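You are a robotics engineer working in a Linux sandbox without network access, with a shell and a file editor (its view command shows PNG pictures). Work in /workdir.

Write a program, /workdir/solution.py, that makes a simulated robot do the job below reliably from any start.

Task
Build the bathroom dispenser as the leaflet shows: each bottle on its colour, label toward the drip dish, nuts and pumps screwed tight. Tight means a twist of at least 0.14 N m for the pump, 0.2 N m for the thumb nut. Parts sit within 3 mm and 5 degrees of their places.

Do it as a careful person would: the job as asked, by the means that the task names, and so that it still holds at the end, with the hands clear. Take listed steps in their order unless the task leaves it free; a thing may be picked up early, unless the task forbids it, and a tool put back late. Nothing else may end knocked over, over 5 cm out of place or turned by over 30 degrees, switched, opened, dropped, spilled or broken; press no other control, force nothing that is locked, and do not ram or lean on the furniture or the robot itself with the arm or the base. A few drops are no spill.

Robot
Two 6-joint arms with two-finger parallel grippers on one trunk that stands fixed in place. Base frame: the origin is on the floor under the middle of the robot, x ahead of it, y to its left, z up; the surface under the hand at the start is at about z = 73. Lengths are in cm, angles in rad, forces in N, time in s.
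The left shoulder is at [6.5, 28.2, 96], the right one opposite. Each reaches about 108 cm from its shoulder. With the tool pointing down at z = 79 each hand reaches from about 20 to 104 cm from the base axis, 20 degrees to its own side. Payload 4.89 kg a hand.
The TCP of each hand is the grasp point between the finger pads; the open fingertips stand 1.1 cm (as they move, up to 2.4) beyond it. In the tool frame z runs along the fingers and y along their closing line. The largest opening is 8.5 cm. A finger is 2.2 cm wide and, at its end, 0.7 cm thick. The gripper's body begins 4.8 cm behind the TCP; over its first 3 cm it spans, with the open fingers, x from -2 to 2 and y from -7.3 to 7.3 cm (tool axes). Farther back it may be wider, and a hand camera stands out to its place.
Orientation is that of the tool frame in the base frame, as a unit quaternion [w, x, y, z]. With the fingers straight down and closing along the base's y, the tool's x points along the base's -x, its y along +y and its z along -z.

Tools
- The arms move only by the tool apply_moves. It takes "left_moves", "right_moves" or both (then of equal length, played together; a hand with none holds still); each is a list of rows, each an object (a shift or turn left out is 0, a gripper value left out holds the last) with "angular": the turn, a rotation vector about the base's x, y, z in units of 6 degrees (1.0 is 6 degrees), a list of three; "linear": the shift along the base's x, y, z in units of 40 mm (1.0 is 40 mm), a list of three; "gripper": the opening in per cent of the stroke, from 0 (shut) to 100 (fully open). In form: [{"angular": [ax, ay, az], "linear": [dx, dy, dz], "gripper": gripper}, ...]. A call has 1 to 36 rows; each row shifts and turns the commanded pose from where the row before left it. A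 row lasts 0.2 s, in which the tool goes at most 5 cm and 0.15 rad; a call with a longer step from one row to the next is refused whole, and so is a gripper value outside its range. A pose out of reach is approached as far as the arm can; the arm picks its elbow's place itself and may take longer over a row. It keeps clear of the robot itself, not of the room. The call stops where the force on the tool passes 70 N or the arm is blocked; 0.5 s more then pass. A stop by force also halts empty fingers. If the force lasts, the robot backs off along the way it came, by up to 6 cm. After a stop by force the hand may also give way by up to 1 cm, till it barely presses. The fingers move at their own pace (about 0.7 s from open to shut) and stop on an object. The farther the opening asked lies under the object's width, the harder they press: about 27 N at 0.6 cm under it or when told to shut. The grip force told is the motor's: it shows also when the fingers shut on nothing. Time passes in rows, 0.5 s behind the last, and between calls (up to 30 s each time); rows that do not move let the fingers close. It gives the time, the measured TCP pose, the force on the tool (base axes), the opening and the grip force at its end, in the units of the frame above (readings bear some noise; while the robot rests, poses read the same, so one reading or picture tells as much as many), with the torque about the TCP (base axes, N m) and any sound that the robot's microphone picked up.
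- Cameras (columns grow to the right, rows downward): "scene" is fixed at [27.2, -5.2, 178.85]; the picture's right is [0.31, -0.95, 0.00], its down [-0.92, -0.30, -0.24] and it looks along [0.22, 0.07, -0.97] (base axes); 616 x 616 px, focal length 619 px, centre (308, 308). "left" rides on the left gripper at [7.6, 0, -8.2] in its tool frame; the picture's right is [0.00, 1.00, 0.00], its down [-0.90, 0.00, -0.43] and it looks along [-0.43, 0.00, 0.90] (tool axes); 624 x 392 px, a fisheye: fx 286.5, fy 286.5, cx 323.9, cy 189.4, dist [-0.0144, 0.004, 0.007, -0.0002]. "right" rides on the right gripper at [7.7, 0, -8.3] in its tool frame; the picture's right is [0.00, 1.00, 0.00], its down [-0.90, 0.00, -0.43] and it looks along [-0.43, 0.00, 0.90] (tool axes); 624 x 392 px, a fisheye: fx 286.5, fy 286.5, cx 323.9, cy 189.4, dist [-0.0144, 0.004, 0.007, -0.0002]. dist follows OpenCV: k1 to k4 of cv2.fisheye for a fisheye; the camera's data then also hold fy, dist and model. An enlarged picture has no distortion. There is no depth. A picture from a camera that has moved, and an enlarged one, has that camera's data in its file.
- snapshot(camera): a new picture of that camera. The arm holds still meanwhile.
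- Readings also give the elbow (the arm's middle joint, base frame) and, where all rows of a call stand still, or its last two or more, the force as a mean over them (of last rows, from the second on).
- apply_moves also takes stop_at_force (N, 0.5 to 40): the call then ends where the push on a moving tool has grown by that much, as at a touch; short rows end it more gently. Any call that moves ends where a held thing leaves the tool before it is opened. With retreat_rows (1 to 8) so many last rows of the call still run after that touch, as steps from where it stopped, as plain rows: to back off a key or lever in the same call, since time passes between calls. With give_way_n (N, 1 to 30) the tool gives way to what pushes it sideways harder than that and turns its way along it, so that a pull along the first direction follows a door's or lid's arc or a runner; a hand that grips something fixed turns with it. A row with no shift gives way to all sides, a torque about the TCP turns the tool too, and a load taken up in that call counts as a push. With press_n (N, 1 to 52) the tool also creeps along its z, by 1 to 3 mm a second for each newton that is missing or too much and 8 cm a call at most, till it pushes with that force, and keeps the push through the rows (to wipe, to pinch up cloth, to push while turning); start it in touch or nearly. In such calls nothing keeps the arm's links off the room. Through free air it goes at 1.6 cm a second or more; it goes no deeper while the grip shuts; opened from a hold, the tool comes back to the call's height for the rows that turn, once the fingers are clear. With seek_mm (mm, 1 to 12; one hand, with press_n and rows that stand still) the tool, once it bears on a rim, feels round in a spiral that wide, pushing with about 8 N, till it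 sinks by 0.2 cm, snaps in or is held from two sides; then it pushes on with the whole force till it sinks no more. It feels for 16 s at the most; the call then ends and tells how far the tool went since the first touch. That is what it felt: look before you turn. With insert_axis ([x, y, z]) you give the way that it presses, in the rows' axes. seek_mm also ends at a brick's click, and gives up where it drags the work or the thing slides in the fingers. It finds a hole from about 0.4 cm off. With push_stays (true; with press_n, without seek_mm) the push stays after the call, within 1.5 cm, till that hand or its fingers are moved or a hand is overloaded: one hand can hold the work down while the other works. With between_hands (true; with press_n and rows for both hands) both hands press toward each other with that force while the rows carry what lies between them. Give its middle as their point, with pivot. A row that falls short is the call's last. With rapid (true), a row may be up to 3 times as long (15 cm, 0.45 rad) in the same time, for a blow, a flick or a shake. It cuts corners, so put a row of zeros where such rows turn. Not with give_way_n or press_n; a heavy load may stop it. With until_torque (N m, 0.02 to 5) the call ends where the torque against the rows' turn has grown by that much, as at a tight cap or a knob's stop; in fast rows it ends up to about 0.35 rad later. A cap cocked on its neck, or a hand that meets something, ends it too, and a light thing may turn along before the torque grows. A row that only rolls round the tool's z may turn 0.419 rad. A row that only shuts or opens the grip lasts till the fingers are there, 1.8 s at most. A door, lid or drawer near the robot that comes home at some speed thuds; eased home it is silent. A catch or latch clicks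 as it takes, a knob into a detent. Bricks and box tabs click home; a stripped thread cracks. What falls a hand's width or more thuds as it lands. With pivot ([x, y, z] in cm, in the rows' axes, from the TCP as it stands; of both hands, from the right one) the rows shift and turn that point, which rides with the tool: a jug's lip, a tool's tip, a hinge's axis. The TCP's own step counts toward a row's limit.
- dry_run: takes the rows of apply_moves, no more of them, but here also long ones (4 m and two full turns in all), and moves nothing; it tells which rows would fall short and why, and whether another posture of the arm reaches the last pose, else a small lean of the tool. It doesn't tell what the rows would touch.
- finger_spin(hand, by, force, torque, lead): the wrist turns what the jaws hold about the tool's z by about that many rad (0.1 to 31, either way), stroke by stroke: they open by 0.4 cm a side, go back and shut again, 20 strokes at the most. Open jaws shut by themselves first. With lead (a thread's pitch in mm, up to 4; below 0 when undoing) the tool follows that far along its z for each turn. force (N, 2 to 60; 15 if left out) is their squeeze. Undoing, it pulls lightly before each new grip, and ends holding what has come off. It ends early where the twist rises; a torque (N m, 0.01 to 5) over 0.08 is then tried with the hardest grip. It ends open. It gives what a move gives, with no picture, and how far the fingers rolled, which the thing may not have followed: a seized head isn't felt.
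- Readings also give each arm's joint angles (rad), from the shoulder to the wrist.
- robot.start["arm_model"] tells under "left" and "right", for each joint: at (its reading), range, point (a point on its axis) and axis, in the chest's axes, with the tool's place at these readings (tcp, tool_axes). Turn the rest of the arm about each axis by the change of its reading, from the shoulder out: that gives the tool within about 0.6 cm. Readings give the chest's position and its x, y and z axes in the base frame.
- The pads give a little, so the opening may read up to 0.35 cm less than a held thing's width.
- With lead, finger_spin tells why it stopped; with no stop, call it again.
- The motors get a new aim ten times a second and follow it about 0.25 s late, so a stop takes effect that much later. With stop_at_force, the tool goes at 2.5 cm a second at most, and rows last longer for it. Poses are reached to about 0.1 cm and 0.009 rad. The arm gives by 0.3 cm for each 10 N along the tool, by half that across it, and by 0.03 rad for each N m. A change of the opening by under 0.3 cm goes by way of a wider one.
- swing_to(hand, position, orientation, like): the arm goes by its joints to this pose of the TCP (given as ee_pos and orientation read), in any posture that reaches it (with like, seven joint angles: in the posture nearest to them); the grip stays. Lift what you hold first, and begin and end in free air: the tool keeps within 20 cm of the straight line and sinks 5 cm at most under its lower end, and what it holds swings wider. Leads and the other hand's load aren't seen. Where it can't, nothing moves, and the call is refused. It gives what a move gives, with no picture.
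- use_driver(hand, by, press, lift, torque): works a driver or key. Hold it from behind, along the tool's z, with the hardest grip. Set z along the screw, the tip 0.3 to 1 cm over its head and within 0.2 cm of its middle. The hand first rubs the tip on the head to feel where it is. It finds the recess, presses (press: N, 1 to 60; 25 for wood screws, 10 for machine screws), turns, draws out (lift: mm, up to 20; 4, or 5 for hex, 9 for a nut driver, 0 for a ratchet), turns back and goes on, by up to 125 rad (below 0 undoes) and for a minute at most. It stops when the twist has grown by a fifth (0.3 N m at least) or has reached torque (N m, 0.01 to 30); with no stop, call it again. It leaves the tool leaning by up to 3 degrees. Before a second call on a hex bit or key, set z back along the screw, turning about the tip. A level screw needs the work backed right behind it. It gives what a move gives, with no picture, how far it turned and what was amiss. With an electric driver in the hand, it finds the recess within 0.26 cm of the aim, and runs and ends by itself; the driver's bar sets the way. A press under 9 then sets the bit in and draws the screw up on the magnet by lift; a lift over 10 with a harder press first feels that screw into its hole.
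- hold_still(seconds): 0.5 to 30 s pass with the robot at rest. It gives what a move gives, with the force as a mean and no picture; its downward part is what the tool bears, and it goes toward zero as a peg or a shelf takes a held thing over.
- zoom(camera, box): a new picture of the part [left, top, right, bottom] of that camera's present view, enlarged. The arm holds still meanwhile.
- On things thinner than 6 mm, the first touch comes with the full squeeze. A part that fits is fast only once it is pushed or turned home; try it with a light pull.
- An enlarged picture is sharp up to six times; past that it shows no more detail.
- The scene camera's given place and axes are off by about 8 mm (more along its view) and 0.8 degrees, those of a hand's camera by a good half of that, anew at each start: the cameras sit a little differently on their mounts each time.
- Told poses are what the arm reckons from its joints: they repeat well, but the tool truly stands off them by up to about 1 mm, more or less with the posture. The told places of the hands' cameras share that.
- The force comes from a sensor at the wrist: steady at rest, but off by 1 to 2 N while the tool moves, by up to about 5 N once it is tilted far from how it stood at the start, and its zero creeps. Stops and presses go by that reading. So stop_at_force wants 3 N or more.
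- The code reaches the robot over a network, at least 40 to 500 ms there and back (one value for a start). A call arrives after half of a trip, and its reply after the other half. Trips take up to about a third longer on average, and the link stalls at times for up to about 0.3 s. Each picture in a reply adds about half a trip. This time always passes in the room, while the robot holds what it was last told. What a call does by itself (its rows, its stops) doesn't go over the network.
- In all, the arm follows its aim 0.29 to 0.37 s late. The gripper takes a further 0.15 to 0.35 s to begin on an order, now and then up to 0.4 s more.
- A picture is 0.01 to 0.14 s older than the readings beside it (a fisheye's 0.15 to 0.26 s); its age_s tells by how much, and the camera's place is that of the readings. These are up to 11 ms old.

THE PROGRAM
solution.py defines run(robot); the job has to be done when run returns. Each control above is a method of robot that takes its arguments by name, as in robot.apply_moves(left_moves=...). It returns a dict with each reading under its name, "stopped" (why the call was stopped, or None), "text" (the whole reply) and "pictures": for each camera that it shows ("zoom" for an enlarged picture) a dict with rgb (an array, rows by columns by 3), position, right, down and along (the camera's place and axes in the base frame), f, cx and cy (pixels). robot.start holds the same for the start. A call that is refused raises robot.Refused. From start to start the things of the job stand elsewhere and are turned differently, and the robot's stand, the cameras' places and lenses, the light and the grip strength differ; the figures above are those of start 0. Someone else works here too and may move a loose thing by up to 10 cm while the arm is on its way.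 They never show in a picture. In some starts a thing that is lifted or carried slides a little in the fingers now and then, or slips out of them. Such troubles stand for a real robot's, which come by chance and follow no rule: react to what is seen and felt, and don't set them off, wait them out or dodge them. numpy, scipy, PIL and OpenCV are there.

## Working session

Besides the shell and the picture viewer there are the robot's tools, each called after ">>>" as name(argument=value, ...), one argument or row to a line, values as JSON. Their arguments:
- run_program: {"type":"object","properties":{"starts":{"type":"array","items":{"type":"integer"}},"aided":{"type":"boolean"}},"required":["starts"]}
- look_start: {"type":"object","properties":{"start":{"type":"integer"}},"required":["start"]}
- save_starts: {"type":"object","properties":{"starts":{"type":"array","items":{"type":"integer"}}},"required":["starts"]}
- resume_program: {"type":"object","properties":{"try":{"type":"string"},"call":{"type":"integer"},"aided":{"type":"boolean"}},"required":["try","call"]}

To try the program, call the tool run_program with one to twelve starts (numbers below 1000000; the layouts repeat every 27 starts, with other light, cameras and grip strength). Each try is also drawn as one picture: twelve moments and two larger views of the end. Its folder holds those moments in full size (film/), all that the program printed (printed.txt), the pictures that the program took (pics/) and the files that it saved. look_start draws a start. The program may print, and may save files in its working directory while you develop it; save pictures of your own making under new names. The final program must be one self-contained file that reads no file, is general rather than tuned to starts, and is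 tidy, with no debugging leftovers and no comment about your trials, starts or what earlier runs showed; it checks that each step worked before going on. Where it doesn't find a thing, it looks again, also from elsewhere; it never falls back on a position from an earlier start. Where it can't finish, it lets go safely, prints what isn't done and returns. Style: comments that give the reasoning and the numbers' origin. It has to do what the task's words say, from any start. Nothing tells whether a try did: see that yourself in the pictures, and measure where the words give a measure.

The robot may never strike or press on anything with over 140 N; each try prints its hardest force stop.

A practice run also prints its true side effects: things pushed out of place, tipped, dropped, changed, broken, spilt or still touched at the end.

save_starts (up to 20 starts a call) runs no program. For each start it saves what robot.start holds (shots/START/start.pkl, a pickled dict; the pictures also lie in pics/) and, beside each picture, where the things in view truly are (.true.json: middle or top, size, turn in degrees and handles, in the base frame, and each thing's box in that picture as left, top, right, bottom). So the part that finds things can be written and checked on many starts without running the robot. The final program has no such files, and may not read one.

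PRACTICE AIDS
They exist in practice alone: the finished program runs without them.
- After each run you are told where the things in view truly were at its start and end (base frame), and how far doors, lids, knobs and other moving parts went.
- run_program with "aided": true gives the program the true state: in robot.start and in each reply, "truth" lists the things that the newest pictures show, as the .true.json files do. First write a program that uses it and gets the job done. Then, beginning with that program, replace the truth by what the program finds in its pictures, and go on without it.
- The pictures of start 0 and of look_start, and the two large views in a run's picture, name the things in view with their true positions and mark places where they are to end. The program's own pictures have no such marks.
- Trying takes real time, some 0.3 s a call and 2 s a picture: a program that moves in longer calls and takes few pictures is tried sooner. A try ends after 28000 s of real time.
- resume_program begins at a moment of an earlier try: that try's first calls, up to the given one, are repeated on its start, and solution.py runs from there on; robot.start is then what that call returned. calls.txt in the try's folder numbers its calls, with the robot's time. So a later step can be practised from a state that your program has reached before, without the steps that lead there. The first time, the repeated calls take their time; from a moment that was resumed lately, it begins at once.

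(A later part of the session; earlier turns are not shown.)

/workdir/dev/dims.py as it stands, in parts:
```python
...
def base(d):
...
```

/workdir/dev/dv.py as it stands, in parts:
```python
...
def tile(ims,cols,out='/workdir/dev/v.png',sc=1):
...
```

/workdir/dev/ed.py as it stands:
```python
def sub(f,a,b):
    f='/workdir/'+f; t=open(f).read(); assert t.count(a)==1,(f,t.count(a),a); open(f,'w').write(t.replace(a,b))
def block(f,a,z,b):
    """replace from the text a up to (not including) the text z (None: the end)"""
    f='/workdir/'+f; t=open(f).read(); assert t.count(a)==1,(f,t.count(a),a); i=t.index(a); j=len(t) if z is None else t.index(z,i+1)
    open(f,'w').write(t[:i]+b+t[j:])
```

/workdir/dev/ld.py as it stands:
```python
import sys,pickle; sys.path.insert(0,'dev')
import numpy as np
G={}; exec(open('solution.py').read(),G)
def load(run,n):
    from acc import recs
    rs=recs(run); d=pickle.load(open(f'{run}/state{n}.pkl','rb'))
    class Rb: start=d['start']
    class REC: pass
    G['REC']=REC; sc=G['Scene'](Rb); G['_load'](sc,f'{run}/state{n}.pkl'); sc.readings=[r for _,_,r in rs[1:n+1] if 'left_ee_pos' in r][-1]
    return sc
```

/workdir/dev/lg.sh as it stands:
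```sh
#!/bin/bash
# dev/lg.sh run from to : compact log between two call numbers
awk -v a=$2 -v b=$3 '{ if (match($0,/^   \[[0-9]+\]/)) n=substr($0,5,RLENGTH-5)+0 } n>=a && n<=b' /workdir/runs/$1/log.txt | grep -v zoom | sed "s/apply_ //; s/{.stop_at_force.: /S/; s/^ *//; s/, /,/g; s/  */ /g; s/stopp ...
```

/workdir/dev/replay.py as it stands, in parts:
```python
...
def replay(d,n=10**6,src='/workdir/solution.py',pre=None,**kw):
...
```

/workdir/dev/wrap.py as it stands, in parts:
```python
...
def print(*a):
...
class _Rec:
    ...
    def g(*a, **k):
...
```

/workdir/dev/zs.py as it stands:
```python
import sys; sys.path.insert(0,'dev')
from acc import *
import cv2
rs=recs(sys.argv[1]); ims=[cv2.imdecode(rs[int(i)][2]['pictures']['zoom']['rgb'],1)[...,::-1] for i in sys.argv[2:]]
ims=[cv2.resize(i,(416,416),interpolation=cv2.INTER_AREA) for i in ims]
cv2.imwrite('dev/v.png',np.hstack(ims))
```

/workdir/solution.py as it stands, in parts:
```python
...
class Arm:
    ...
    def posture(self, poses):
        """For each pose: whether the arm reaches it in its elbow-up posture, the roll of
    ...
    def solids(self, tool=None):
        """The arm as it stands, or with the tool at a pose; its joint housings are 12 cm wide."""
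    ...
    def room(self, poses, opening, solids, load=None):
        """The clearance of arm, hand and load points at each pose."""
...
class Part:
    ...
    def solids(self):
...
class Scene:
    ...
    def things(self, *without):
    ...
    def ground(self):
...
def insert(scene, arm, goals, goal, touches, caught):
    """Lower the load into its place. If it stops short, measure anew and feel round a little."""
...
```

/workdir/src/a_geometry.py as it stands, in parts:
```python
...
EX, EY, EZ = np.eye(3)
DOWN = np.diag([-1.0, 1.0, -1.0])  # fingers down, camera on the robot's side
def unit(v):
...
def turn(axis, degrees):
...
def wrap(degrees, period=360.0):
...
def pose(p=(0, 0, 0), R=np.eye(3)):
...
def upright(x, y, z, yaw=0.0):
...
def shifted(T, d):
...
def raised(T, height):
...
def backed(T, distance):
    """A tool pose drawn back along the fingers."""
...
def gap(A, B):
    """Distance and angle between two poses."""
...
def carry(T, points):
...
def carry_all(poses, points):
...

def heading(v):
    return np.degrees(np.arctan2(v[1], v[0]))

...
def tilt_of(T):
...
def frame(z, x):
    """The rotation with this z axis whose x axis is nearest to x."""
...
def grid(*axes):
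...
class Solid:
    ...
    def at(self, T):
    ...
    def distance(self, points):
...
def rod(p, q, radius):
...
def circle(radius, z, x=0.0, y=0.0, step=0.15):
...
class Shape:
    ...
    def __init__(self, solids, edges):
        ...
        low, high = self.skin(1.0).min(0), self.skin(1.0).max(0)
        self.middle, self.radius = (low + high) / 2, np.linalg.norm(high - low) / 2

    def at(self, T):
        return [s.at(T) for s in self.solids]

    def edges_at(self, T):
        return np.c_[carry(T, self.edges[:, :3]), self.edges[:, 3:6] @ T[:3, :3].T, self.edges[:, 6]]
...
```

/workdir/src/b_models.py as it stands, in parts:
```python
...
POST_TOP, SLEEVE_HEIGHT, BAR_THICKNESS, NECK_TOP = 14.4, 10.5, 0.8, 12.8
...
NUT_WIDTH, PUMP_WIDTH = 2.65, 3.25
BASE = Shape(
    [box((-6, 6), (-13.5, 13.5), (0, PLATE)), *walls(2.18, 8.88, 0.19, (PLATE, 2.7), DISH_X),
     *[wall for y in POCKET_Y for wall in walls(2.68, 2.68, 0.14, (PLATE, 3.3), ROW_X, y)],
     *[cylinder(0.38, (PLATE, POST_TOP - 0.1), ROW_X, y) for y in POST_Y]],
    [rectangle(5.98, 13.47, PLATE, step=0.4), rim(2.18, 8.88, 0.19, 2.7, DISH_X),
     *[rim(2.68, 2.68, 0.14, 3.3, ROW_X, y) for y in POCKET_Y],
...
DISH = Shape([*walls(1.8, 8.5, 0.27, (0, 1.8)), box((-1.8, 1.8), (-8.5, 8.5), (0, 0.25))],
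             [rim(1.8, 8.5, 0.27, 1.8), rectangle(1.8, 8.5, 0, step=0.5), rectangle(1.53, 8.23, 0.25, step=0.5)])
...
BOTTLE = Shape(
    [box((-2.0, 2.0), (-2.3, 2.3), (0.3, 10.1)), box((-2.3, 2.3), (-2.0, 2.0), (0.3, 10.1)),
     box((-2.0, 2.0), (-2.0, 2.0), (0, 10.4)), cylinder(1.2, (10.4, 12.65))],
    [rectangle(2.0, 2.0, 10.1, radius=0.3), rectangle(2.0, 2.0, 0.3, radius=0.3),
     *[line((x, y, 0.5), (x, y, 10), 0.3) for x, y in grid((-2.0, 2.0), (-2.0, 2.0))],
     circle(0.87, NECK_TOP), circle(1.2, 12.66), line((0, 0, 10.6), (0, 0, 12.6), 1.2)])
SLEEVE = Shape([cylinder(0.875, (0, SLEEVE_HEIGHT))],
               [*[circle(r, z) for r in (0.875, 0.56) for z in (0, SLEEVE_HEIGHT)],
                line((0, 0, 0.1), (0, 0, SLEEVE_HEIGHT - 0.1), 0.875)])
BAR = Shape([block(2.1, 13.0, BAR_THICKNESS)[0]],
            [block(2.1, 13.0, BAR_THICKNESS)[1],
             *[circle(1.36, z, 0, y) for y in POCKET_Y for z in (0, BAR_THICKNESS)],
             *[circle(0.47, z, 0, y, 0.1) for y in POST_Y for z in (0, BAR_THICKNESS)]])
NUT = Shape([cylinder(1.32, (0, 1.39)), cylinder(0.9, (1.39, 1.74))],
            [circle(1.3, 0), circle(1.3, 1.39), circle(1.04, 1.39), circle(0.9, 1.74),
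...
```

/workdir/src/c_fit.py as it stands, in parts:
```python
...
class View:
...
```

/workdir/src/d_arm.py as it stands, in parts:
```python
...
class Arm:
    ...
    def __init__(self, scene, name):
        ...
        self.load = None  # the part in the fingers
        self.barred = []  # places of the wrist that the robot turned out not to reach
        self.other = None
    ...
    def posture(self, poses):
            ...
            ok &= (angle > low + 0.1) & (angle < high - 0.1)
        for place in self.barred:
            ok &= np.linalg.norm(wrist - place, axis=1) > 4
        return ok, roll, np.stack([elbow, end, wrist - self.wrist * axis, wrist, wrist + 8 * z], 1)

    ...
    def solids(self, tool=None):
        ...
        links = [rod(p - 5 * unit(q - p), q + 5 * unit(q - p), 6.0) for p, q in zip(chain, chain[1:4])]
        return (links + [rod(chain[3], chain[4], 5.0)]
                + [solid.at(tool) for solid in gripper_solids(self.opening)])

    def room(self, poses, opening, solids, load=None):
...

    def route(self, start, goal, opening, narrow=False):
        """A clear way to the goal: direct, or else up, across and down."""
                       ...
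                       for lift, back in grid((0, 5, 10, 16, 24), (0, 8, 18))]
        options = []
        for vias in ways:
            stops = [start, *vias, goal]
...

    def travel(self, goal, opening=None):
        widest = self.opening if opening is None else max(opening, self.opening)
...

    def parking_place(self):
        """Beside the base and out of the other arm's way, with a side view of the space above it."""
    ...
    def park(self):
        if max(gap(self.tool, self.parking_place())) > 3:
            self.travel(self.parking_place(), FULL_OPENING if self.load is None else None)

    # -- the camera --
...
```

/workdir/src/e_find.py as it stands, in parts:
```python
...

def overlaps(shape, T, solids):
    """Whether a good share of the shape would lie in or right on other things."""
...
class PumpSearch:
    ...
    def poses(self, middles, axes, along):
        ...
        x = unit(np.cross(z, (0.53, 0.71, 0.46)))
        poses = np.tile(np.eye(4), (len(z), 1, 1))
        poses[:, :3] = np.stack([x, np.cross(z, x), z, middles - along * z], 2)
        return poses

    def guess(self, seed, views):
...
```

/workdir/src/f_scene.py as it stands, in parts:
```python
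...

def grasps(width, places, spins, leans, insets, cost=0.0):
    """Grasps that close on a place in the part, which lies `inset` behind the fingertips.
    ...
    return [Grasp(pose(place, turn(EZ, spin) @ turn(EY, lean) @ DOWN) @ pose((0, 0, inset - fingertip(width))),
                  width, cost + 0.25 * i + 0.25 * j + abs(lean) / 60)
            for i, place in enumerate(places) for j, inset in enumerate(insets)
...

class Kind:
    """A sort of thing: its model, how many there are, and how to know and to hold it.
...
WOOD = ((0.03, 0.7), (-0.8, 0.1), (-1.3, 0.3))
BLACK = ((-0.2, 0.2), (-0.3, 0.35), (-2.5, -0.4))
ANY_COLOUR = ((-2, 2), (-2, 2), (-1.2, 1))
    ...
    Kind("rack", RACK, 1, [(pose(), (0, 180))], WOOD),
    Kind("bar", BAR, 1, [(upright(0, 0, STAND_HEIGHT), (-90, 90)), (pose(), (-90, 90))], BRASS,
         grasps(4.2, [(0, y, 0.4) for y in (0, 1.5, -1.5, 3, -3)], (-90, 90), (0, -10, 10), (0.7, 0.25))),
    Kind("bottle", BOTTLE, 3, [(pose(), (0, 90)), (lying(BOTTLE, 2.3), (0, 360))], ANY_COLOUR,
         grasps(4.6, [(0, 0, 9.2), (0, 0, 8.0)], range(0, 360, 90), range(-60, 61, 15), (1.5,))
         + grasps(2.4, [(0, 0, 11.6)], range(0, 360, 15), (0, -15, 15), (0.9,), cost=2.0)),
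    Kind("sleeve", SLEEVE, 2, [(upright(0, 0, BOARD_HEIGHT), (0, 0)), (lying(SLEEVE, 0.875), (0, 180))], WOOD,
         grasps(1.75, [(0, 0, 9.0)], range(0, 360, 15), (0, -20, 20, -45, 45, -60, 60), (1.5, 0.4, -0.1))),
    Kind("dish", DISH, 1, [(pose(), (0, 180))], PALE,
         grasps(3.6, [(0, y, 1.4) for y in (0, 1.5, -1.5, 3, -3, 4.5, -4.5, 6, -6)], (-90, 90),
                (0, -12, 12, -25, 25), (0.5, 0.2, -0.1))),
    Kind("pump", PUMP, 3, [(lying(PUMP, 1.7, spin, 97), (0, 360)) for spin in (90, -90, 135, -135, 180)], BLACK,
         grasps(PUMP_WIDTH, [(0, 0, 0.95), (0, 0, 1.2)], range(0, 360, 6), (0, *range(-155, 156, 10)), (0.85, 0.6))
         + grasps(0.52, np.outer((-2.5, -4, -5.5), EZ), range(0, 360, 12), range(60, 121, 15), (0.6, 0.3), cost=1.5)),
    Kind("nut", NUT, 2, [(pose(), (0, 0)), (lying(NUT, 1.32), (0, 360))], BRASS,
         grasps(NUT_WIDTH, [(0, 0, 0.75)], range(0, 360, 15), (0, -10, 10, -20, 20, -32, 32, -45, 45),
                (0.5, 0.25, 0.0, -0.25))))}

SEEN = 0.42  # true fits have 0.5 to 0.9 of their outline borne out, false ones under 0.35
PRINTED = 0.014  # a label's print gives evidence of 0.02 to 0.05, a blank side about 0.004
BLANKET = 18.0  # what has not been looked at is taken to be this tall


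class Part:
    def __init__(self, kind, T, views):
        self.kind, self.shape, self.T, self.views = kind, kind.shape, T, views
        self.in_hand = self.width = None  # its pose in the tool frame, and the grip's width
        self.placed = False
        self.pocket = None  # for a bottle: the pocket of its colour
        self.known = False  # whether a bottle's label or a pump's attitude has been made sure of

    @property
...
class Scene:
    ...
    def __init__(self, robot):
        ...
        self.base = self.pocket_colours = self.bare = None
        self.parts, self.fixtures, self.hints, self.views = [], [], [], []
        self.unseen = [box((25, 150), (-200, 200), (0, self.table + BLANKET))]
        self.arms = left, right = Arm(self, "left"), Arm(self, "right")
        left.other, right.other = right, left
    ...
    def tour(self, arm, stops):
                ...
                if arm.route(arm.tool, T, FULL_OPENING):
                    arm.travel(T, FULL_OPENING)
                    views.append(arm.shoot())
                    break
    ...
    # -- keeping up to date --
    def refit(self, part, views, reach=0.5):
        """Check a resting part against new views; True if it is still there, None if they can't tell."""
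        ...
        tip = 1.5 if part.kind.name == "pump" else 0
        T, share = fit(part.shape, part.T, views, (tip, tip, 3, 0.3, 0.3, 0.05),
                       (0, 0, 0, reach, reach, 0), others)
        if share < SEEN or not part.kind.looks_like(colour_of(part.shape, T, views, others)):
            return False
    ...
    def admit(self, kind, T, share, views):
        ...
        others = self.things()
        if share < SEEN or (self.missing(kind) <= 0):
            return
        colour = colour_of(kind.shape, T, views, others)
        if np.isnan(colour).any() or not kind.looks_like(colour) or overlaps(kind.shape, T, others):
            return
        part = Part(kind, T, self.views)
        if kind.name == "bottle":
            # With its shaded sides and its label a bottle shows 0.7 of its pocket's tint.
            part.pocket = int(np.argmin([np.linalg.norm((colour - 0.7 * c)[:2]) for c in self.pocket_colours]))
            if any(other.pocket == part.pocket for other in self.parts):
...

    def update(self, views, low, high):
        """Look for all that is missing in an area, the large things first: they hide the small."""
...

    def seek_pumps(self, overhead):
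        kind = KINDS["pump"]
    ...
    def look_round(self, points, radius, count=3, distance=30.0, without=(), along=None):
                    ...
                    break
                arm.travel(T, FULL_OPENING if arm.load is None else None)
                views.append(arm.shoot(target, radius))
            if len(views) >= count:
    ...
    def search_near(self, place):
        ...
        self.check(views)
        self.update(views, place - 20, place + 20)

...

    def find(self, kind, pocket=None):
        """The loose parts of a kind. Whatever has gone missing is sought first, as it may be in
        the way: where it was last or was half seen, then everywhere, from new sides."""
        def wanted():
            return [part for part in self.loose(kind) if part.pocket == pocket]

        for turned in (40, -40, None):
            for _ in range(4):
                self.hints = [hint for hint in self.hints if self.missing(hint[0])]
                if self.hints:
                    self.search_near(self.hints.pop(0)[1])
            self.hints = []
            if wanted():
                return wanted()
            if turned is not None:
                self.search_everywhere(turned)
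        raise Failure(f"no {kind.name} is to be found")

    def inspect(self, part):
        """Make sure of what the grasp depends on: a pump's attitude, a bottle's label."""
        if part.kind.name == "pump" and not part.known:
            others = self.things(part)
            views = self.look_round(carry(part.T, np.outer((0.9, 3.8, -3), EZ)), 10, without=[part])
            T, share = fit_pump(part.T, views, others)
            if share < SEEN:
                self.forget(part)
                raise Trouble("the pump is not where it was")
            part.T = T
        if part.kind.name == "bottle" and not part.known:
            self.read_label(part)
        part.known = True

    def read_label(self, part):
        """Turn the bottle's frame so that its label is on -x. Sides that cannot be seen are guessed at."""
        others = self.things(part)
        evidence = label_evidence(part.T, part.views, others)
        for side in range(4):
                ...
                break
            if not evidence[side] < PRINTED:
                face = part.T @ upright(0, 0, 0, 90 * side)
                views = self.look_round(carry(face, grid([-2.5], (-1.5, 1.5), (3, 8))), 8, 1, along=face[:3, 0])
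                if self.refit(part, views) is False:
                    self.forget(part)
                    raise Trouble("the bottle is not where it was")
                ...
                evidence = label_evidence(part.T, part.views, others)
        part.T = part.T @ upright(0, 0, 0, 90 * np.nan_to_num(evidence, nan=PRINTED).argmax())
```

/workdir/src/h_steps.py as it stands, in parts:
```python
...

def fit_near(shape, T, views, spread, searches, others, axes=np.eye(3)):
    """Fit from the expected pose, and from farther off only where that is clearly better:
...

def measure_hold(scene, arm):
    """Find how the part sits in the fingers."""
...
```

```bash
cd /workdir && cat > /tmp/t.py <<'EOF'
import sys,traceback; sys.path.insert(0,'dev')
from replay import replay
import numpy as np
np.set_printoptions(precision=2,suppress=True,linewidth=200)
def pre(G):
    A=G['Arm']; tr=A.travel
    def travel(self,goal,opening=None):
        try: return tr(self,goal,opening)
        except G['Trouble'] as e:
            if G['REC'].n>510:
                sys.stdout.write(''.join(traceback.format_stack(limit=5)[:-1]))
                sc=self.scene; solids=sc.ground()+sc.things()+self.other.solids()
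                sys.stdout.write(f"{e}\n{self.tool}\n{goal}\n{self.posture([self.tool,goal])[:2]} {self.room([self.tool,goal],8.5,solids)} {self.room([self.tool,goal],opening or 8.5,solids)} {opening} barred {self.barred} {G['backed'](goal,self.hand)[:3,3]}\n")
                import pickle; pickle.dump((self.tool,goal,opening),open('/tmp/stuck.pkl','wb')); G['_dump'](sc,'/workdir/runs/024_start26/state516.pkl')
                raise G['_End']()
            raise
    A.travel=travel
replay('runs/024_start26',516,src='runs/024_start26/solution.py' and '/workdir/runs/024_start26/solution.py',pre=pre)
EOF
time python3 /tmp/t.py
```

```text
  File "/workdir/runs/024_start26/solution.py", line 1869, in persist
    return step(*arguments)
  File "/workdir/runs/024_start26/solution.py", line 1891, in attempt
    plan = fetch(scene, KINDS[name], pocket, seats)
  File "/workdir/runs/024_start26/solution.py", line 1803, in fetch
    pick(scene, part, plan)
  File "/workdir/runs/024_start26/solution.py", line 1667, in pick
    arm.travel(backed(part.T @ grasp.T, HOVER), plan.opening)
the right arm has no clear way
[[ -0.9    0.    -0.43  52.62]
 [ -0.3    0.71   0.64 -38.45]
 [  0.31   0.7   -0.64  88.41]
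 [  0.     0.     0.     1.  ]]
[[ -0.71   0.01   0.7   42.56]
 [ -0.     1.    -0.01 -24.45]
 [ -0.7   -0.01  -0.71  80.64]
 [  0.     0.     0.     1.  ]]
(array([ True,  True]), array([-45.51,   8.45])) [3. 3.] [3. 3.] 5.05 barred [array([43.86,  5.94, 99.01])] [ 25.52 -24.14  97.82]
real 301 cpu 333 mem 622
real	5m2.570s
user	5m29.948s
sys	0m2.857s
```

```bash
cd /workdir && cat > /tmp/t.py <<'EOF'
import sys,time; sys.path.insert(0,'dev')
from ld import *
globals().update(G); np.set_printoptions(precision=2,suppress=True,linewidth=200)
sc=load('runs/024_start20',404)
print(sc.base[:3,3],[(p.kind.name,p.T[:3,3],p.T[:3,2],p.T[:3,0]) for p in sc.parts if not p.placed])
part=[p for p in sc.loose()][0]
P=Planner(sc,part); print(P.rise)
Gs=np.array([g.T for g in part.kind.grasps])
for arm in sc.arms:
    e=P.effort(arm,part.T@Gs); idx=np.flatnonzero(e<9); t=time.time()
    ok=[(i,round(e[i],1)) for i in idx[np.argsort(e[idx])][:600] if P.pick(arm,i)]
    print(arm.name,len(idx),len(ok),ok[:10],time.time()-t)
EOF
python3 /tmp/t.py; dev/lg.sh 024_start20 404 430 140 | tail -12; python3 dev/zs.py runs/024_start20 406 408 410
```

```text
[ 70.94  11.05  72.96] [('leaflet', array([ 91.47,  24.17,  72.92]), array([ 0., -0.,  1.]), array([ 0.99, -0.11, -0.  ])), ('rack', array([ 69.93, -19.43,  72.95]), array([ 0., -0.,  1.]), array([-1.,  0.,  0.]))]
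[419] 1171s r n7 p[78.51,-11.94,106.16] F[0.1,-0.5,0.4] Tz0.02 op8.48/0.0 
[421] 1174s r n8 p[83.45,-29.73,105.77] F[0.5,-0.7,0.4] Tz-0.01 op8.48/0.1 
[423] 1177s r n8 p[66.02,-25.86,104.39] F[0.4,-0.9,0.2] Tz-0.05 op8.48/0.0 
[425] 1180s r n12 p[62.82,11.06,102.65] F[0.0,-0.6,0.6] Tz0.03 op8.48/0.0 
fit PUMP v4 s0.35 [ 72.95 -26.73 72.66] yaw -139.0 tilt 95.7 d [0.01 0.01 0.01] 0.7
fit PUMP v4 s0.36 [ 72.93 -26.76 72.68] yaw 171.6 tilt 95.5 d [-0.01 0.05 0.05] 4.5
fit PUMP v4 s0.35 [ 79.94 -26.86 73.5 ] yaw -6.2 tilt 122.6 d [ 0.03 0. -0.02] 0.7
fit PUMP v3 s0.30 [ 77.96 -26.28 78.84] yaw 115.5 tilt 43.2 d [-0.02 0.01 0.02] 2.2
fit PUMP v2 s0.35 [ 91.21 -26.74 72.61] yaw -66.2 tilt 93.1 d [ 0.01 -0.01 -0.05] 1.3
fit PUMP v2 s0.34 [46.79 32.35 76.97] yaw -78.4 tilt 124.3 d [-0.02 -0.01 -0.04] 1.2
[427] 1192s r n10 p[64.41,-14.99,106.08] F[-0.2,0.1,0.3] Tz-0.02 op8.48/0.0 
[429] 1196s r n10 p[67.23,-35.61,99.05] F[0.9,-0.6,-0.4] Tz0.07 op8.48/0.1 Traceback (most recent call last):
  File "/tmp/t.py", line 6, in <module>
    part=[p for p in sc.loose()][0]
         ~~~~~~~~~~~~~~~~~~~~~~~^^^
IndexError: list index out of range
Traceback (most recent call last):
  File "/workdir/dev/zs.py", line 4, in <module>
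    rs=recs(sys.argv[1]); ims=[cv2.imdecode(rs[int(i)][2]['pictures']['zoom']['rgb'],1)[...,::-1] for i in sys.argv[2:]]
                                            ~~~~~~~~~~~~~~~~~~~~~~~~~^^^^^^^^
KeyError: 'zoom'
```

View /workdir/dev/v.png

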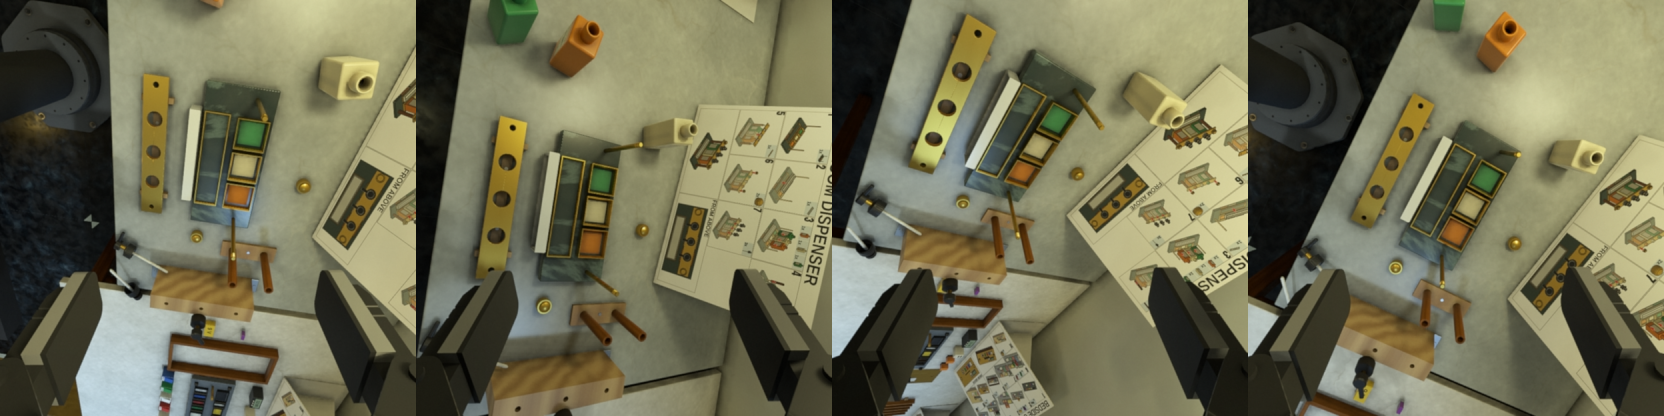

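```bash
cd /workdir && dev/lg.sh 024_start20 430 480 120 | grep -v "s0\.[0-3]" | tail -22; grep "zoom" runs/024_start20/log.txt | tail -3; python3 dev/zs.py runs/024_start20 $(grep "zoom" runs/024_start20/log.txt | tail -4 | grep -o '[0-9]\+')
```

```text
[431] 1199s r n8 p[57.53,-26.75,96.2] F[-0.2,0.0,0.2] Tz0.05 op8.48/0.1 
[433] 1203s r n14 p[78.32,-27.5,100.79] F[0.0,-0.7,0.2] Tz-0.05 op8.48/0.0 
[435] 1216s r n3 p[78.37,-27.57,100.8] F[-0.2,-1.1,-0.1] Tz-0.07 op8.48/0.1 
[437] 1219s r n9 p[61.92,-23.95,98.83] F[-0.7,-0.1,0.0] Tz0.05 op8.48/0.1 
[439] 1222s r n8 p[62.57,-11.58,93.45] F[-1.8,0.6,0.0] Tz0.16 op8.48/0.1 
[441] 1227s r n15 p[74.19,-42.39,96.01] F[0.9,-1.4,0.1] Tz0.04 op8.48/0.1 
fit PUMP v3 s0.68 [ 81.08 -24.47 74.9 ] yaw -67.7 tilt 100.5 d [ 0.01 0. -0. ] 3.0
[443] 1232s r n4 p[82.9,-41.29,96.28] F[1.4,-0.9,0.1] Tz0.08 op8.48/0.1 
[445] 1235s r n9 p[79.23,-25.45,102.12] F[-0.2,-0.3,0.5] Tz0.0 op8.48/0.2 
[447] 1238s r n9 p[69.51,-21.59,89.87] F[-0.7,0.6,0.4] Tz0.02 op8.48/0.0 
fit PUMP v3 s0.73 [ 81.09 -24.45 74.91] yaw -67.8 tilt 100.3 d [0. 0. 0.01] 0.4
Not done,since there is no way to take hold of the pump: the pumps.
[449] 1250s r n11 p[62.53,-19.36,110.52] F[0.9,-0.5,-0.6] Tz0.14 op8.48/0.0 
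   [444] zoom r
   [446] zoom r
   [448] zoom r
```

View /workdir/dev/v.png

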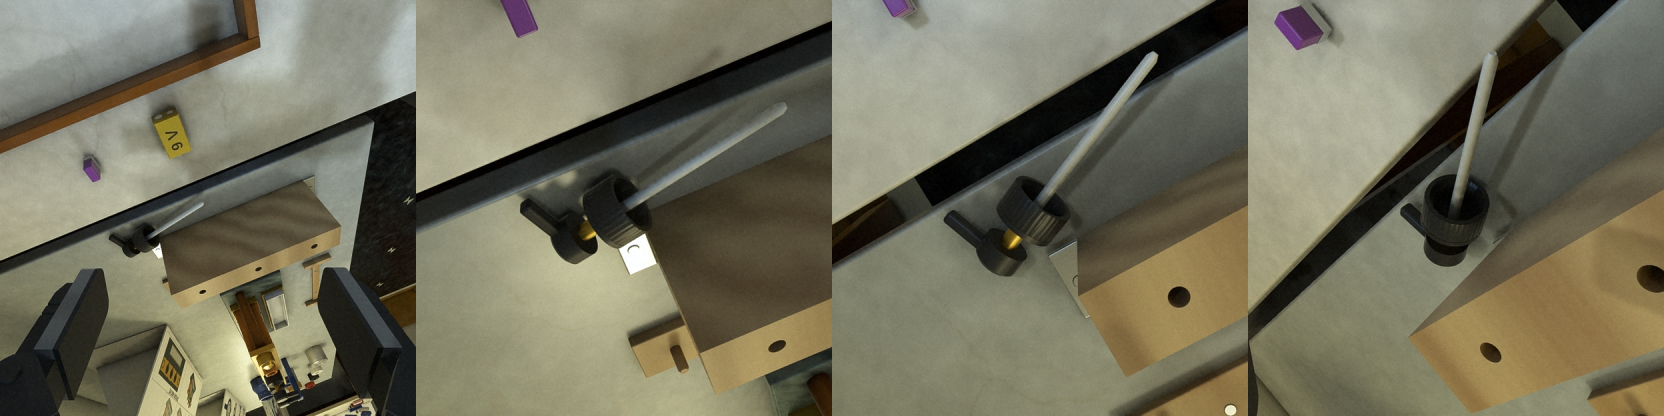

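```bash
cd /workdir && cat > /tmp/t.py <<'EOF'
import sys,time; sys.path.insert(0,'dev')
from ld import *
globals().update(G); np.set_printoptions(precision=2,suppress=True,linewidth=200)
sc=load('runs/024_start20',404)
z=unit(np.array([np.cos(np.radians(19)),np.sin(np.radians(19)),0])*np.sin(np.radians(100.3))+np.cos(np.radians(100.3))*EZ)
T=pose((81.09,-24.45,74.91),frame(z,turn(EZ,-67.8)@EX-0.3*EZ))
part=Part(KINDS['pump'],T,[]); sc.parts.append(part); part.known=True
P=Planner(sc,part); print(P.rise)
Gs=np.array([g.T for g in part.kind.grasps])
for arm in sc.arms:
    e=P.effort(arm,part.T@Gs)+[g.cost for g in part.kind.grasps]; idx=np.flatnonzero(e<99); t=time.time()
    ok=[(k,i,round(e[i],1)) for k,i in enumerate(idx[np.argsort(e[idx])]) if P.pick(arm,i)]
    print(arm.name,len(idx),len(ok),time.time()-t)
    for k,i,c in ok[:6]: print(k,c,part.kind.grasps[i].width,(T@Gs[i])[:3,1:].T.ravel(),P.pick(arm,i))
G['_dump'].__globals__['REC'].start0=pickle.load(open('runs/024_start20/state404.pkl','rb'))['start']; G['_dump'](sc,'runs/024_start20/state448.pkl')
EOF
python3 /tmp/t.py
```

```text
9.0
left 722 0 7.634491920471191
right 1564 28 10.379747152328491
590 5.1 0.52 [  0.29  -0.94  -0.17   0.03   0.19  -0.98  75.93 -26.54  77.64] (np.float64(2.258980607434421), 1.42)
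661 5.3 0.52 [  0.29  -0.94  -0.17   0.03   0.19  -0.98  75.92 -26.6   77.94] (np.float64(2.092303434188174), 1.42)
706 5.5 0.52 [  0.24  -0.9   -0.37  -0.03   0.37  -0.93  78.81 -25.91  77.01] (np.float64(1.883790015092182), 1.42)
708 5.5 0.52 [  0.24  -0.9   -0.37  -0.28   0.3   -0.91  77.86 -26.26  77.25] (np.float64(1.8708069267683523), 1.42)
767 5.7 0.52 [  0.29  -0.94  -0.17   0.27   0.25  -0.93  75.41 -26.74  77.83] (np.float64(1.4867003498938822), 1.42)
775 5.7 0.52 [  0.24  -0.9   -0.37  -0.03   0.37  -0.93  77.42 -26.39  77.28] (0.6, 1.42)
```

```bash
cd /workdir && cp -r src /tmp/src_ctx5 && cat > /tmp/e.py <<'EOF'
import sys; sys.path.insert(0,'dev')
from ed import *
# ---- fit ----
t=open('src/h_steps.py').read(); i=t.index('def fit_near('); j=t.index('def measure_hold(')
open('src/c_fit.py','a').write('\n\n'+t[i:j].rstrip()+'\n'); open('src/h_steps.py','w').write(t[:i]+t[j:])
open('src/c_fit.py','a').write('''

def merit(shape, T, views, others):
    """Like the support, but summed: of two readings of a picture the one that explains more wins."""
    return sum((scan.match(np.zeros(scan.count), 0.06)[1] - 0.3).sum()
               for scan in scan_all(shape, T, views, 0.2, others))
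''')
# ---- geometry ----
sub('src/a_geometry.py','def heading(v):','''def poses_from(positions, rotations):
    poses = np.tile(np.eye(4), (len(rotations), 1, 1))
    poses[:, :3, :3], poses[:, :3, 3] = rotations, positions
    return poses


def heading(v):''')
sub('src/a_geometry.py','''    def edges_at(self, T):''','''    def turned(self, R):
        """The pose that turns the shape about its middle."""
        return pose(self.middle - R @ self.middle, R)

    def edges_at(self, T):''')
sub('src/e_find.py','''        poses = np.tile(np.eye(4), (len(z), 1, 1))
        poses[:, :3] = np.stack([x, np.cross(z, x), z, middles - along * z], 2)
        return poses
''','''        return poses_from(middles - along * z, np.stack([x, np.cross(z, x), z], 2))
''')
# ---- find ----
sub('src/e_find.py','def overlaps(shape, T, solids):','''class FallSearch(Overhead):
    """A part that has fallen may lie anyhow on anything. Poses are drawn by lot, let down till
    they touch, and rated by the edges that no known thing explains; the best climb to their peaks."""

    CELL, LAYERS = 0.3, 64

    def __init__(self, views, low, high, known, solids, table):
        super().__init__(views, low, high)
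        self.origin, self.random = np.r_[self.low, table], np.random.default_rng(0)
        for view, field in zip(views, self.fields):
            for shape, T in known:
                uv, depth = view.project(outline(shape, T, view, [s for s in solids if s.distance(T[:3, 3]) > 3])[0])
                for point, radius in zip(np.rint(uv).astype(int).tolist(), 0.25 * view.f / depth):
                    cv2.circle(field, point, int(radius), (0, 0), -1)
                if shape is LEAFLET:
                    uv, depth = view.project(carry(T, shape.skin(2.0)))
                    hull = cv2.convexHull(np.clip(uv[depth > 1], -5000, 5000).astype(np.int32))
                    if hull is not None:
                        cv2.fillConvexPoly(field, hull, (0, 0))
        layers = [self.merge(self.fields, table + k * self.CELL) for k in range(self.LAYERS)]
        self.volumes = {blur: np.stack([cv2.GaussianBlur(layer, (0, 0), blur / self.CELL) for layer in layers])
                        for blur in (0.5, 0.2)}
        self.relief = np.full(self.size[::-1], table, np.float32)
        points = np.vstack([solid.skin(self.CELL) for solid in solids])
        np.maximum.at(self.relief, self.cells(points)[1:], points[:, 2])
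        self.relief = cv2.erode(self.relief, np.ones((3, 3)))  # a part may lean right against a wall

    def cells(self, points):
        index = np.clip((points - self.origin) / self.CELL + 0.5, 0, np.r_[self.size, self.LAYERS] - 1).astype(int)
        return index[..., 2], index[..., 1], index[..., 0]

    def float_height(self, poses, skin):
        """How far each pose is above what lies under it."""
        points = carry_all(poses, skin)
        return (points[..., 2] - self.relief[self.cells(points)[1:]]).min(1)

    def rate(self, poses, edges, blur):
        tangent = edges[:, 3:6] @ np.swapaxes(poses[:, :3, :3], 1, 2)
        x, y = tangent[..., 0], tangent[..., 1]
        points = carry_all(poses, edges[:, :3]) + edges[:, 6:] * unit(np.stack([y, -x, 0 * x], -1))
        values = self.volumes[blur][self.cells(points)]
        return (values[..., 0] * (x * x - y * y) + values[..., 1] * 2 * x * y).mean(1)

    def draw(self, shape, n):
        """Poses with any face up, most of them nearly level."""
        lean = self.random.normal(size=(n, 3)) * (1, 1, 0) * self.random.choice((0, 0.1, 0.5), (n, 1))
        R = (Rotation.from_rotvec(lean) * Rotation.from_rotvec(np.outer(self.random.uniform(0, 2 * np.pi, n), EZ))
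             * Rotation.create_group("O")[self.random.integers(24, size=n)]).as_matrix()
        middles = self.origin + self.random.uniform(0.1, 0.9, (n, 3)) * np.r_[self.size * self.CELL, 0]
        return poses_from(middles - R @ shape.middle, R)

    def guesses(self, shape, count):
        edges, skin = self.random.permutation(shape.edges)[:70], self.random.permutation(shape.skin(1.5))[:50]
        best = []
        for _ in range(60):
            poses = self.draw(shape, 15000)
            poses[:, 2, 3] -= self.float_height(poses, skin)
            best.append(poses[np.argsort(-self.rate(poses, edges[:40], 0.5))[:6]])
        poses = np.concatenate(best)
        for scatter, blur in [(0.5, 0.5)] * 2 + [(0.3, 0.5)] * 2 + [(0.25, 0.2)] * 3 + [(0.12, 0.2)] * 3:
            tries = poses.repeat(30, 0)
            steps = self.random.normal(0, scatter, (len(tries), 6)) * (np.arange(len(tries)) % 30 > 0)[:, None]
            # A part turns about its long axis more freely than across it.
            R = tries[:, :3, :3] @ Rotation.from_rotvec(steps[:, :3] / shape.levers).as_matrix()
            tries = poses_from(carry_all(tries, shape.middle[None])[:, 0] + steps[:, 3:] - R @ shape.middle, R)
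            rating = self.rate(tries, edges, blur) / (1 + np.maximum(np.abs(self.float_height(tries, skin)) - 0.6, 0))
            chosen = 30 * np.arange(len(poses)) + rating.reshape(-1, 30).argmax(1)
            poses, rating = tries[chosen], rating[chosen]
        found, middles = [], carry_all(poses, shape.middle[None])[:, 0]
        for i in np.argsort(-rating):
            if all(np.linalg.norm(middles[i] - middles[j]) > 0.7 for j in found):
                found.append(i)
        return poses[found[:count]]


def fit_fallen(shape, T, views, others):
    """Fit a part with all six freedoms, each way up that its outline could be taken for."""
    turns = [np.eye(3), turn(EX, 180), turn(EY, 180)]
    if shape is NUT:  # it is about as tall as wide
        turns += [turn(EZ, spin) @ turn(EY, 90) for spin in range(0, 360, 45)]
    fits = [fit_near(shape, T @ shape.turned(R), views, (3, 3, 3, 0.3, 0.3, 0.3),
                     [(0, 0, 0, 0.4, 0.4, 0.5), (8, 8, 0, 0.1, 0.1, 0.2)], others) for R in turns]
    return max(fits, key=lambda found: merit(shape, found[0], views, others))


def overlaps(shape, T, solids):''')
sub('src/a_geometry.py',"        self.middle, self.radius = (low + high) / 2, np.linalg.norm(high - low) / 2\n",
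"""        self.middle, self.radius = (low + high) / 2, np.linalg.norm(high - low) / 2
        self.levers = np.sqrt(self.radius ** 2 - ((high - low) / 2) ** 2)  # its reach round each axis
""")
# ---- scene ----
block('src/f_scene.py','def grasps(','class Kind:','''def grasps(width, places, spins, leans, insets, cost=0.0, top=np.eye(3)):
    """Grasps that close on a place in the part, which lies `inset` behind the fingertips.

    The fingers point down the z of the frame `top`, leaned about their closing line and spun
    about that z. Earlier places and insets are the better ones.
    """
    return [Grasp(pose(place, top @ turn(EZ, spin) @ turn(EY, lean) @ DOWN) @ pose((0, 0, inset - fingertip(width))),
                  width, cost + 0.25 * i + 0.25 * j + abs(lean) / 60)
            for i, place in enumerate(places) for j, inset in enumerate(insets)
            for spin in spins for lean in leans]


def edgeways(width, x, places, z):
    """Grasps of a long, flat part from either of its long sides, across its thickness."""
    return [grasp for side in (-1, 1) for grasp in grasps(
        width, [(side * x, y, z) for y in places], (-90, 90), (0, -30, 30, -60, 60), (1.2, 0.6), 1.5, turn(EY, side * 90))]


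''')
block('src/f_scene.py','''    Kind("bar", BAR''','''SEEN = 0.42''','''    Kind("bar", BAR, 1, [(upright(0, 0, STAND_HEIGHT), (-90, 90)), (pose(), (-90, 90))], BRASS,
         grasps(4.2, [(0, y, 0.4) for y in (0, 1.5, -1.5, 3, -3)], (-90, 90), (0, -10, 10), (0.7, 0.25))
         + grasps(4.2, [(0, y, 0.4) for y in (0, 5, -5, 9, -9)], (-90, 90), range(-75, 76, 25), (0.7, 0.25), 2.0)
         + edgeways(BAR_THICKNESS, 1.3, (3, -3, 9, -9), 0.4)),
    Kind("bottle", BOTTLE, 3, [(pose(), (0, 90)), (lying(BOTTLE, 2.3), (0, 360))], ANY_COLOUR,
         grasps(4.6, [(0, 0, 9.2), (0, 0, 8.0)], range(0, 360, 90), range(-60, 61, 15), (1.5,))
         + grasps(4.6, [(0, 0, z) for z in (5, 2.5, 8)], range(0, 360, 90), range(-135, 136, 15), (1.0,), 2.0)
         + grasps(2.4, [(0, 0, 11.6)], range(0, 360, 15), (0, -15, 15, -45, 45, -90, 90), (0.9,), 2.0)),
    Kind("sleeve", SLEEVE, 2,
         [(upright(0, 0, BOARD_HEIGHT), (0, 0)), (lying(SLEEVE, 0.875), (0, 180)), (pose(), (0, 0))], WOOD,
         grasps(1.75, [(0, 0, 9.0)], range(0, 360, 15), (0, -20, 20, -45, 45, -60, 60), (1.5, 0.4, -0.1))
         + grasps(1.75, [(0, 0, 4), (0, 0, 1.5)], range(0, 360, 15), (-120, -90, -60, 60, 90, 120), (0.6, 0.2), 1.0)),
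    Kind("dish", DISH, 1,
         [(pose(), (0, 180)), (lying(DISH, 1.8), (0, 360)), (lying(DISH, 1.8, tilt=180), (0, 180))], PALE,
         grasps(3.6, [(0, y, 1.4) for y in (0, 1.5, -1.5, 3, -3, 4.5, -4.5, 6, -6)], (-90, 90),
                (0, -12, 12, -25, 25), (0.5, 0.2, -0.1))
         + grasps(3.6, [(0, y, 0.9) for y in (3, -3, 6, -6, 0)], (-90, 90), range(-180, 180, 20), (0.5, 0.0), 2.0)
         + edgeways(1.8, 1.5, (3, -3, 6, -6, 0), 0.9)),
    Kind("pump", PUMP, 3, [(lying(PUMP, 1.7, spin, 97), (0, 360)) for spin in (90, -90, 135, -135, 180)], BLACK,
         grasps(PUMP_WIDTH, [(0, 0, 0.95), (0, 0, 1.2)], range(0, 360, 6), (0, *range(-155, 156, 10)), (0.85, 0.6))
         + grasps(0.52, np.outer((-2.5, -4, -5.5), EZ), range(0, 360, 12), range(60, 121, 15), (0.6, 0.3), 1.5)),
    Kind("nut", NUT, 2,
         [(pose(), (0, 0)), (lying(NUT, 1.32), (0, 360)), (lying(NUT, 1.74, tilt=180), (0, 0))], BRASS,
         grasps(NUT_WIDTH, [(0, 0, 0.75)], range(0, 360, 15), (0, -10, 10, -20, 20, -32, 32, *range(45, 316, 15)),
                (0.5, 0.25, 0.0, -0.25))))}

''')
sub('src/f_scene.py',"abs(lean) / 60","abs(wrap(lean)) / 60")
sub('src/f_scene.py','''        self.known = False  # whether a bottle's label or a pump's attitude has been made sure of
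''','''        self.sure = False  # whether its attitude is beyond doubt
        self.labelled = False  # for a bottle: whether its label has been found
''')
sub('src/f_scene.py','''        T, share = fit(part.shape, part.T, views, (tip, tip, 3, 0.3, 0.3, 0.05),
                       (0, 0, 0, reach, reach, 0), others)
''','''        T, share = fit_near(part.shape, part.T, views, (tip, tip, 2, 0.12, 0.12, 0.05), [(0, 0, 0, 0.5, 0.5, 0)], others)
''')
sub('src/f_scene.py',"def refit(self, part, views, reach=0.5):","def refit(self, part, views):")
sub('src/f_scene.py','''        part = Part(kind, T, self.views)
''','''        part = Part(kind, T, self.views)
        # At the outset all but the pumps stand the right way up; what turns up later may have fallen.
        part.sure = self.bare is None and kind.name != "pump" and tilt_of(T) < 1
''')
sub('src/f_scene.py','''        if share < SEEN or (self.missing(kind) <= 0):
            return
''','''        shown = sum(len(outline(kind.shape, T, view, others)[0]) for view in views)
        if share < SEEN or self.missing(kind) <= 0 or shown < 0.4 * len(kind.shape.edges):
            return
''')
block('src/f_scene.py','    def update(self, views, low, high):','    def seek_pumps(','''    def update(self, views, low, high, fallen=False):
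        """Look for all that is missing in an area, the large things first: they hide the small."""
        self.views = views
        overhead = Overhead(views, low, high)
        # At the outset the usual poses go first; later on all compete.
        for rests in (slice(1), slice(1, None)) if self.bare is None else (slice(None),):
            for kind in KINDS.values():
                if self.missing(kind) and kind.name != "pump":
                    self.seek(kind, kind.rests[rests], overhead, fallen and kind.grasps and (low, high))
                elif self.missing(kind) and not rests.start:
                    self.seek_pumps(overhead)
        return overhead

    def seek(self, kind, rests, overhead, area):
        """Look for a kind in its resting poses and, if an area is given, there in any pose."""
        others, found = self.things(), []
        tries = [(T, (0, 0, 3, 0.3, 0.3, 0.05), (0, 0, 1.5, 0.25, 0.25, 0)) for rest, yaws in rests
                 for T in overhead.candidates(kind.shape, raised(rest, self.table), yaws, others, kind.count + 3)]
        if area:
            known = [(BASE, self.base)] + [(part.shape, part.T) for part in self.parts if part.in_hand is None]
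            tries += [(T, (3, 3, 3, 0.3, 0.3, 0.3), (0, 0, 0, 0.3, 0.3, 0.4))
                      for T in FallSearch(overhead.views, *area, known, others, self.table).guesses(kind.shape, 10)]
        for T, spread, search in tries:
            views = best_views(kind.shape, T, overhead.views, others)
            found.append((*fit(kind.shape, T, views, spread, search, others), views))
        for T, share, views in sorted(found, key=lambda f: -merit(kind.shape, f[0], f[2], others)):
            self.admit(kind, T, share, views)

''')
sub('src/f_scene.py',"self.update(views, place - 20, place + 20)","self.update(views, place - 20, place + 20, fallen=True)")
sub('src/f_scene.py','''                arm.travel(T, FULL_OPENING if arm.load is None else None)
''','''                arm.travel(T, FULL_OPENING if arm.load is None else None, exact=False)
''')
sub('src/f_scene.py',"arm.travel(T, FULL_OPENING)\n","arm.travel(T, FULL_OPENING, exact=False)\n")
block('src/f_scene.py','    def find(self, kind, pocket=None):','    def read_label(','''    def find(self, kind, pocket=None):
        """The loose parts of a kind. Whatever is missing is sought first, as it may be in the
        way: where it was last or was half seen, then everywhere, from new sides."""
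        def wanted():
            return [part for part in self.loose(kind) if part.pocket == pocket]

        for turned in (40, -40, None):
            for _ in range(4):
                self.hints = [hint for hint in self.hints if self.missing(hint[0])]
                if self.hints:
                    self.search_near(self.hints.pop(0)[1])
            self.hints = []
            # What two searches did not show may lie under something, and is left for later.
            lacking = sum(self.missing(other) for other in KINDS.values())
            if wanted() and (lacking <= self.left_for_later or turned is None):
                self.left_for_later = lacking
                return wanted()
            if turned is not None:
                self.search_everywhere(turned)
        raise Failure(f"no {kind.name} is to be found")

    def inspect(self, part):
        """Make sure of what the grasp depends on: the attitude, and a bottle's label."""
        if not part.sure:
            others, is_pump = self.things(part), part.shape is PUMP
            points = carry(part.T, np.outer((0.9, 3.8, -3), EZ) if is_pump else part.shape.skin(4.0))
            views = self.look_round(points, min(part.shape.radius + 3, 14), without=[part])
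            T, share = fit_pump(part.T, views, others) if is_pump else fit_fallen(part.shape, part.T, views, others)
            if share < SEEN:
                self.forget(part)
                raise Trouble(f"the {part.kind.name} is not where it seemed to be")
            part.T, part.views, part.sure = T, part.views + views, True
        if part.shape is BOTTLE and not part.labelled:
            self.read_label(part)

''')
sub('src/f_scene.py',"        self.parts, self.fixtures, self.hints, self.views = [], [], [], []\n","        self.parts, self.fixtures, self.hints, self.views = [], [], [], []\n        self.left_for_later = 0\n")
sub('src/f_scene.py','''            if not evidence[side] < PRINTED:
                face = part.T @ upright(0, 0, 0, 90 * side)
''','''            face = part.T @ upright(0, 0, 0, 90 * side)
            if not evidence[side] < PRINTED and face[2, 0] < 0.5:
''')
sub('src/f_scene.py',"                if self.refit(part, views) is False:\n","                if self.refit(Part(part.kind, part.T, views), views, part) is False:\n") if 0 else None
sub('src/f_scene.py',"        part.T = part.T @ upright(0, 0, 0, 90 * np.nan_to_num(evidence, nan=PRINTED).argmax())","        part.T = part.T @ upright(0, 0, 0, 90 * np.nan_to_num(evidence, nan=PRINTED).argmax())\n        part.labelled = True")
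sub('src/f_scene.py',"BLACK = ((-0.2","BLACK = ((-0.2")
# ---- arm ----
sub('src/d_arm.py','''        for place in self.barred:
            ok &= np.linalg.norm(wrist - place, axis=1) > 4
''','''        for T in self.barred:
            ok &= (np.linalg.norm(wrist - backed(T, self.hand)[:3, 3], axis=1) > 4) | (z @ T[:3, 2] < 0.97)
''')
sub('src/d_arm.py',"# places of the wrist that the robot turned out not to reach","# tool poses that the arm turned out not to get to")
sub('src/d_arm.py','''        return (links + [rod(chain[3], chain[4], 5.0)]
                + [solid.at(tool) for solid in gripper_solids(self.opening)])
''','''        load = [] if self.load is None else self.load.shape.at(tool @ self.load.in_hand)
        return links + [rod(chain[3], chain[4], 5.0)] + [solid.at(tool) for solid in gripper_solids(self.opening)] + load
''')
block('src/d_arm.py','    def route(self, start','        options = []\n        for vias','''    def detours(self, start, goal):
        """Lists of stops between two poses: none; up, across and down; back along the fingers; and
        through the open space before the arm."""
        def over(T, lift, back):
            return shifted(T, (top + lift - T[2, 3]) * EZ - back * unit(T[:3, 3] - self.root) * (1, 1, 0))

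        top = max(start[2, 3], goal[2, 3])
        middle = pose((58, 20 * self.side, self.scene.table + 36), DOWN)
        ends = [[over(start, *how), over(goal, *how)] for how in grid((0, 5, 10, 16, 24), (0, 8, 18, -10))]
        ends += [[backed(start, a), backed(goal, b)] for a, b in grid((0, 12), (0, 12))]
        return [[], *ends, *[[first, middle, last] for first, last in ends[4:20:4] + ends[20:]]]

    def route(self, start, goal, opening, narrow=False):
        """A clear way to the goal, as one pose for each row, or None."""
        solids = self.scene.ground() + self.scene.things() + self.other.solids()
        load = None if self.load is None else carry(self.load.in_hand, self.load.shape.skin(0.8))
        ends = self.room([start, goal], opening, solids, load)
        if ends[1] < (-0.3 if narrow else 0) or not self.reaches(goal):
            return None
''')
sub('src/d_arm.py',"for vias in ways:","for vias in self.detours(start, goal):")
block('src/d_arm.py','    def travel(self, goal','    def parking_place','''    def travel(self, goal, opening=None, exact=True):
        """Go to the goal through free air. A goal that the arm does not get to is not chosen again."""
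        widest = self.opening if opening is None else max(opening, self.opening)
        poses = self.route(self.tool, goal, widest) or self.route(self.tool, goal, opening or widest, narrow=True)
        stopped = poses and self.play(poses, opening, rest=2)
        if stopped:
            raise Trouble(f"the {self.name} arm was {stopped.split(';')[0]}")
        if not np.less(gap(self.tool, goal), (1.0, 3.0)).all():
            self.barred.append(goal)
            if exact or not poses:
                raise Trouble(f"the {self.name} arm {'fell short' if poses else 'has no clear way'}")

''')
sub('src/d_arm.py','''        if max(gap(self.tool, self.parking_place())) > 3:
            self.travel(self.parking_place(), FULL_OPENING if self.load is None else None)
''','''        place = self.parking_place()
        if max(gap(self.tool, place)) > 3:
            self.barred = [T for T in self.barred if gap(T, place)[0] > 8]
            self.travel(place, FULL_OPENING if self.load is None else None)
''')
EOF
python3 /tmp/e.py; grep -n "known" src/*.py | grep -v "#" | head -20
```

```text
src/b_models.py:115:    """Points on the hand, and the room each wants: the fingers are known best."""
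src/e_find.py:99:    they touch, and rated by the edges that no known thing explains; the best climb to their peaks."""
src/e_find.py:103:    def __init__(self, views, low, high, known, solids, table):
src/e_find.py:107:            for shape, T in known:
src/f_scene.py:276:            known = [(BASE, self.base)] + [(part.shape, part.T) for part in self.parts if part.in_hand is None]
src/f_scene.py:278:                      for T in FallSearch(overhead.views, *area, known, others, self.table).guesses(kind.shape, 10)]
src/h_steps.py:126:        part.known = False
src/h_steps.py:156:            if not part.known and kind.name == "pump":
```

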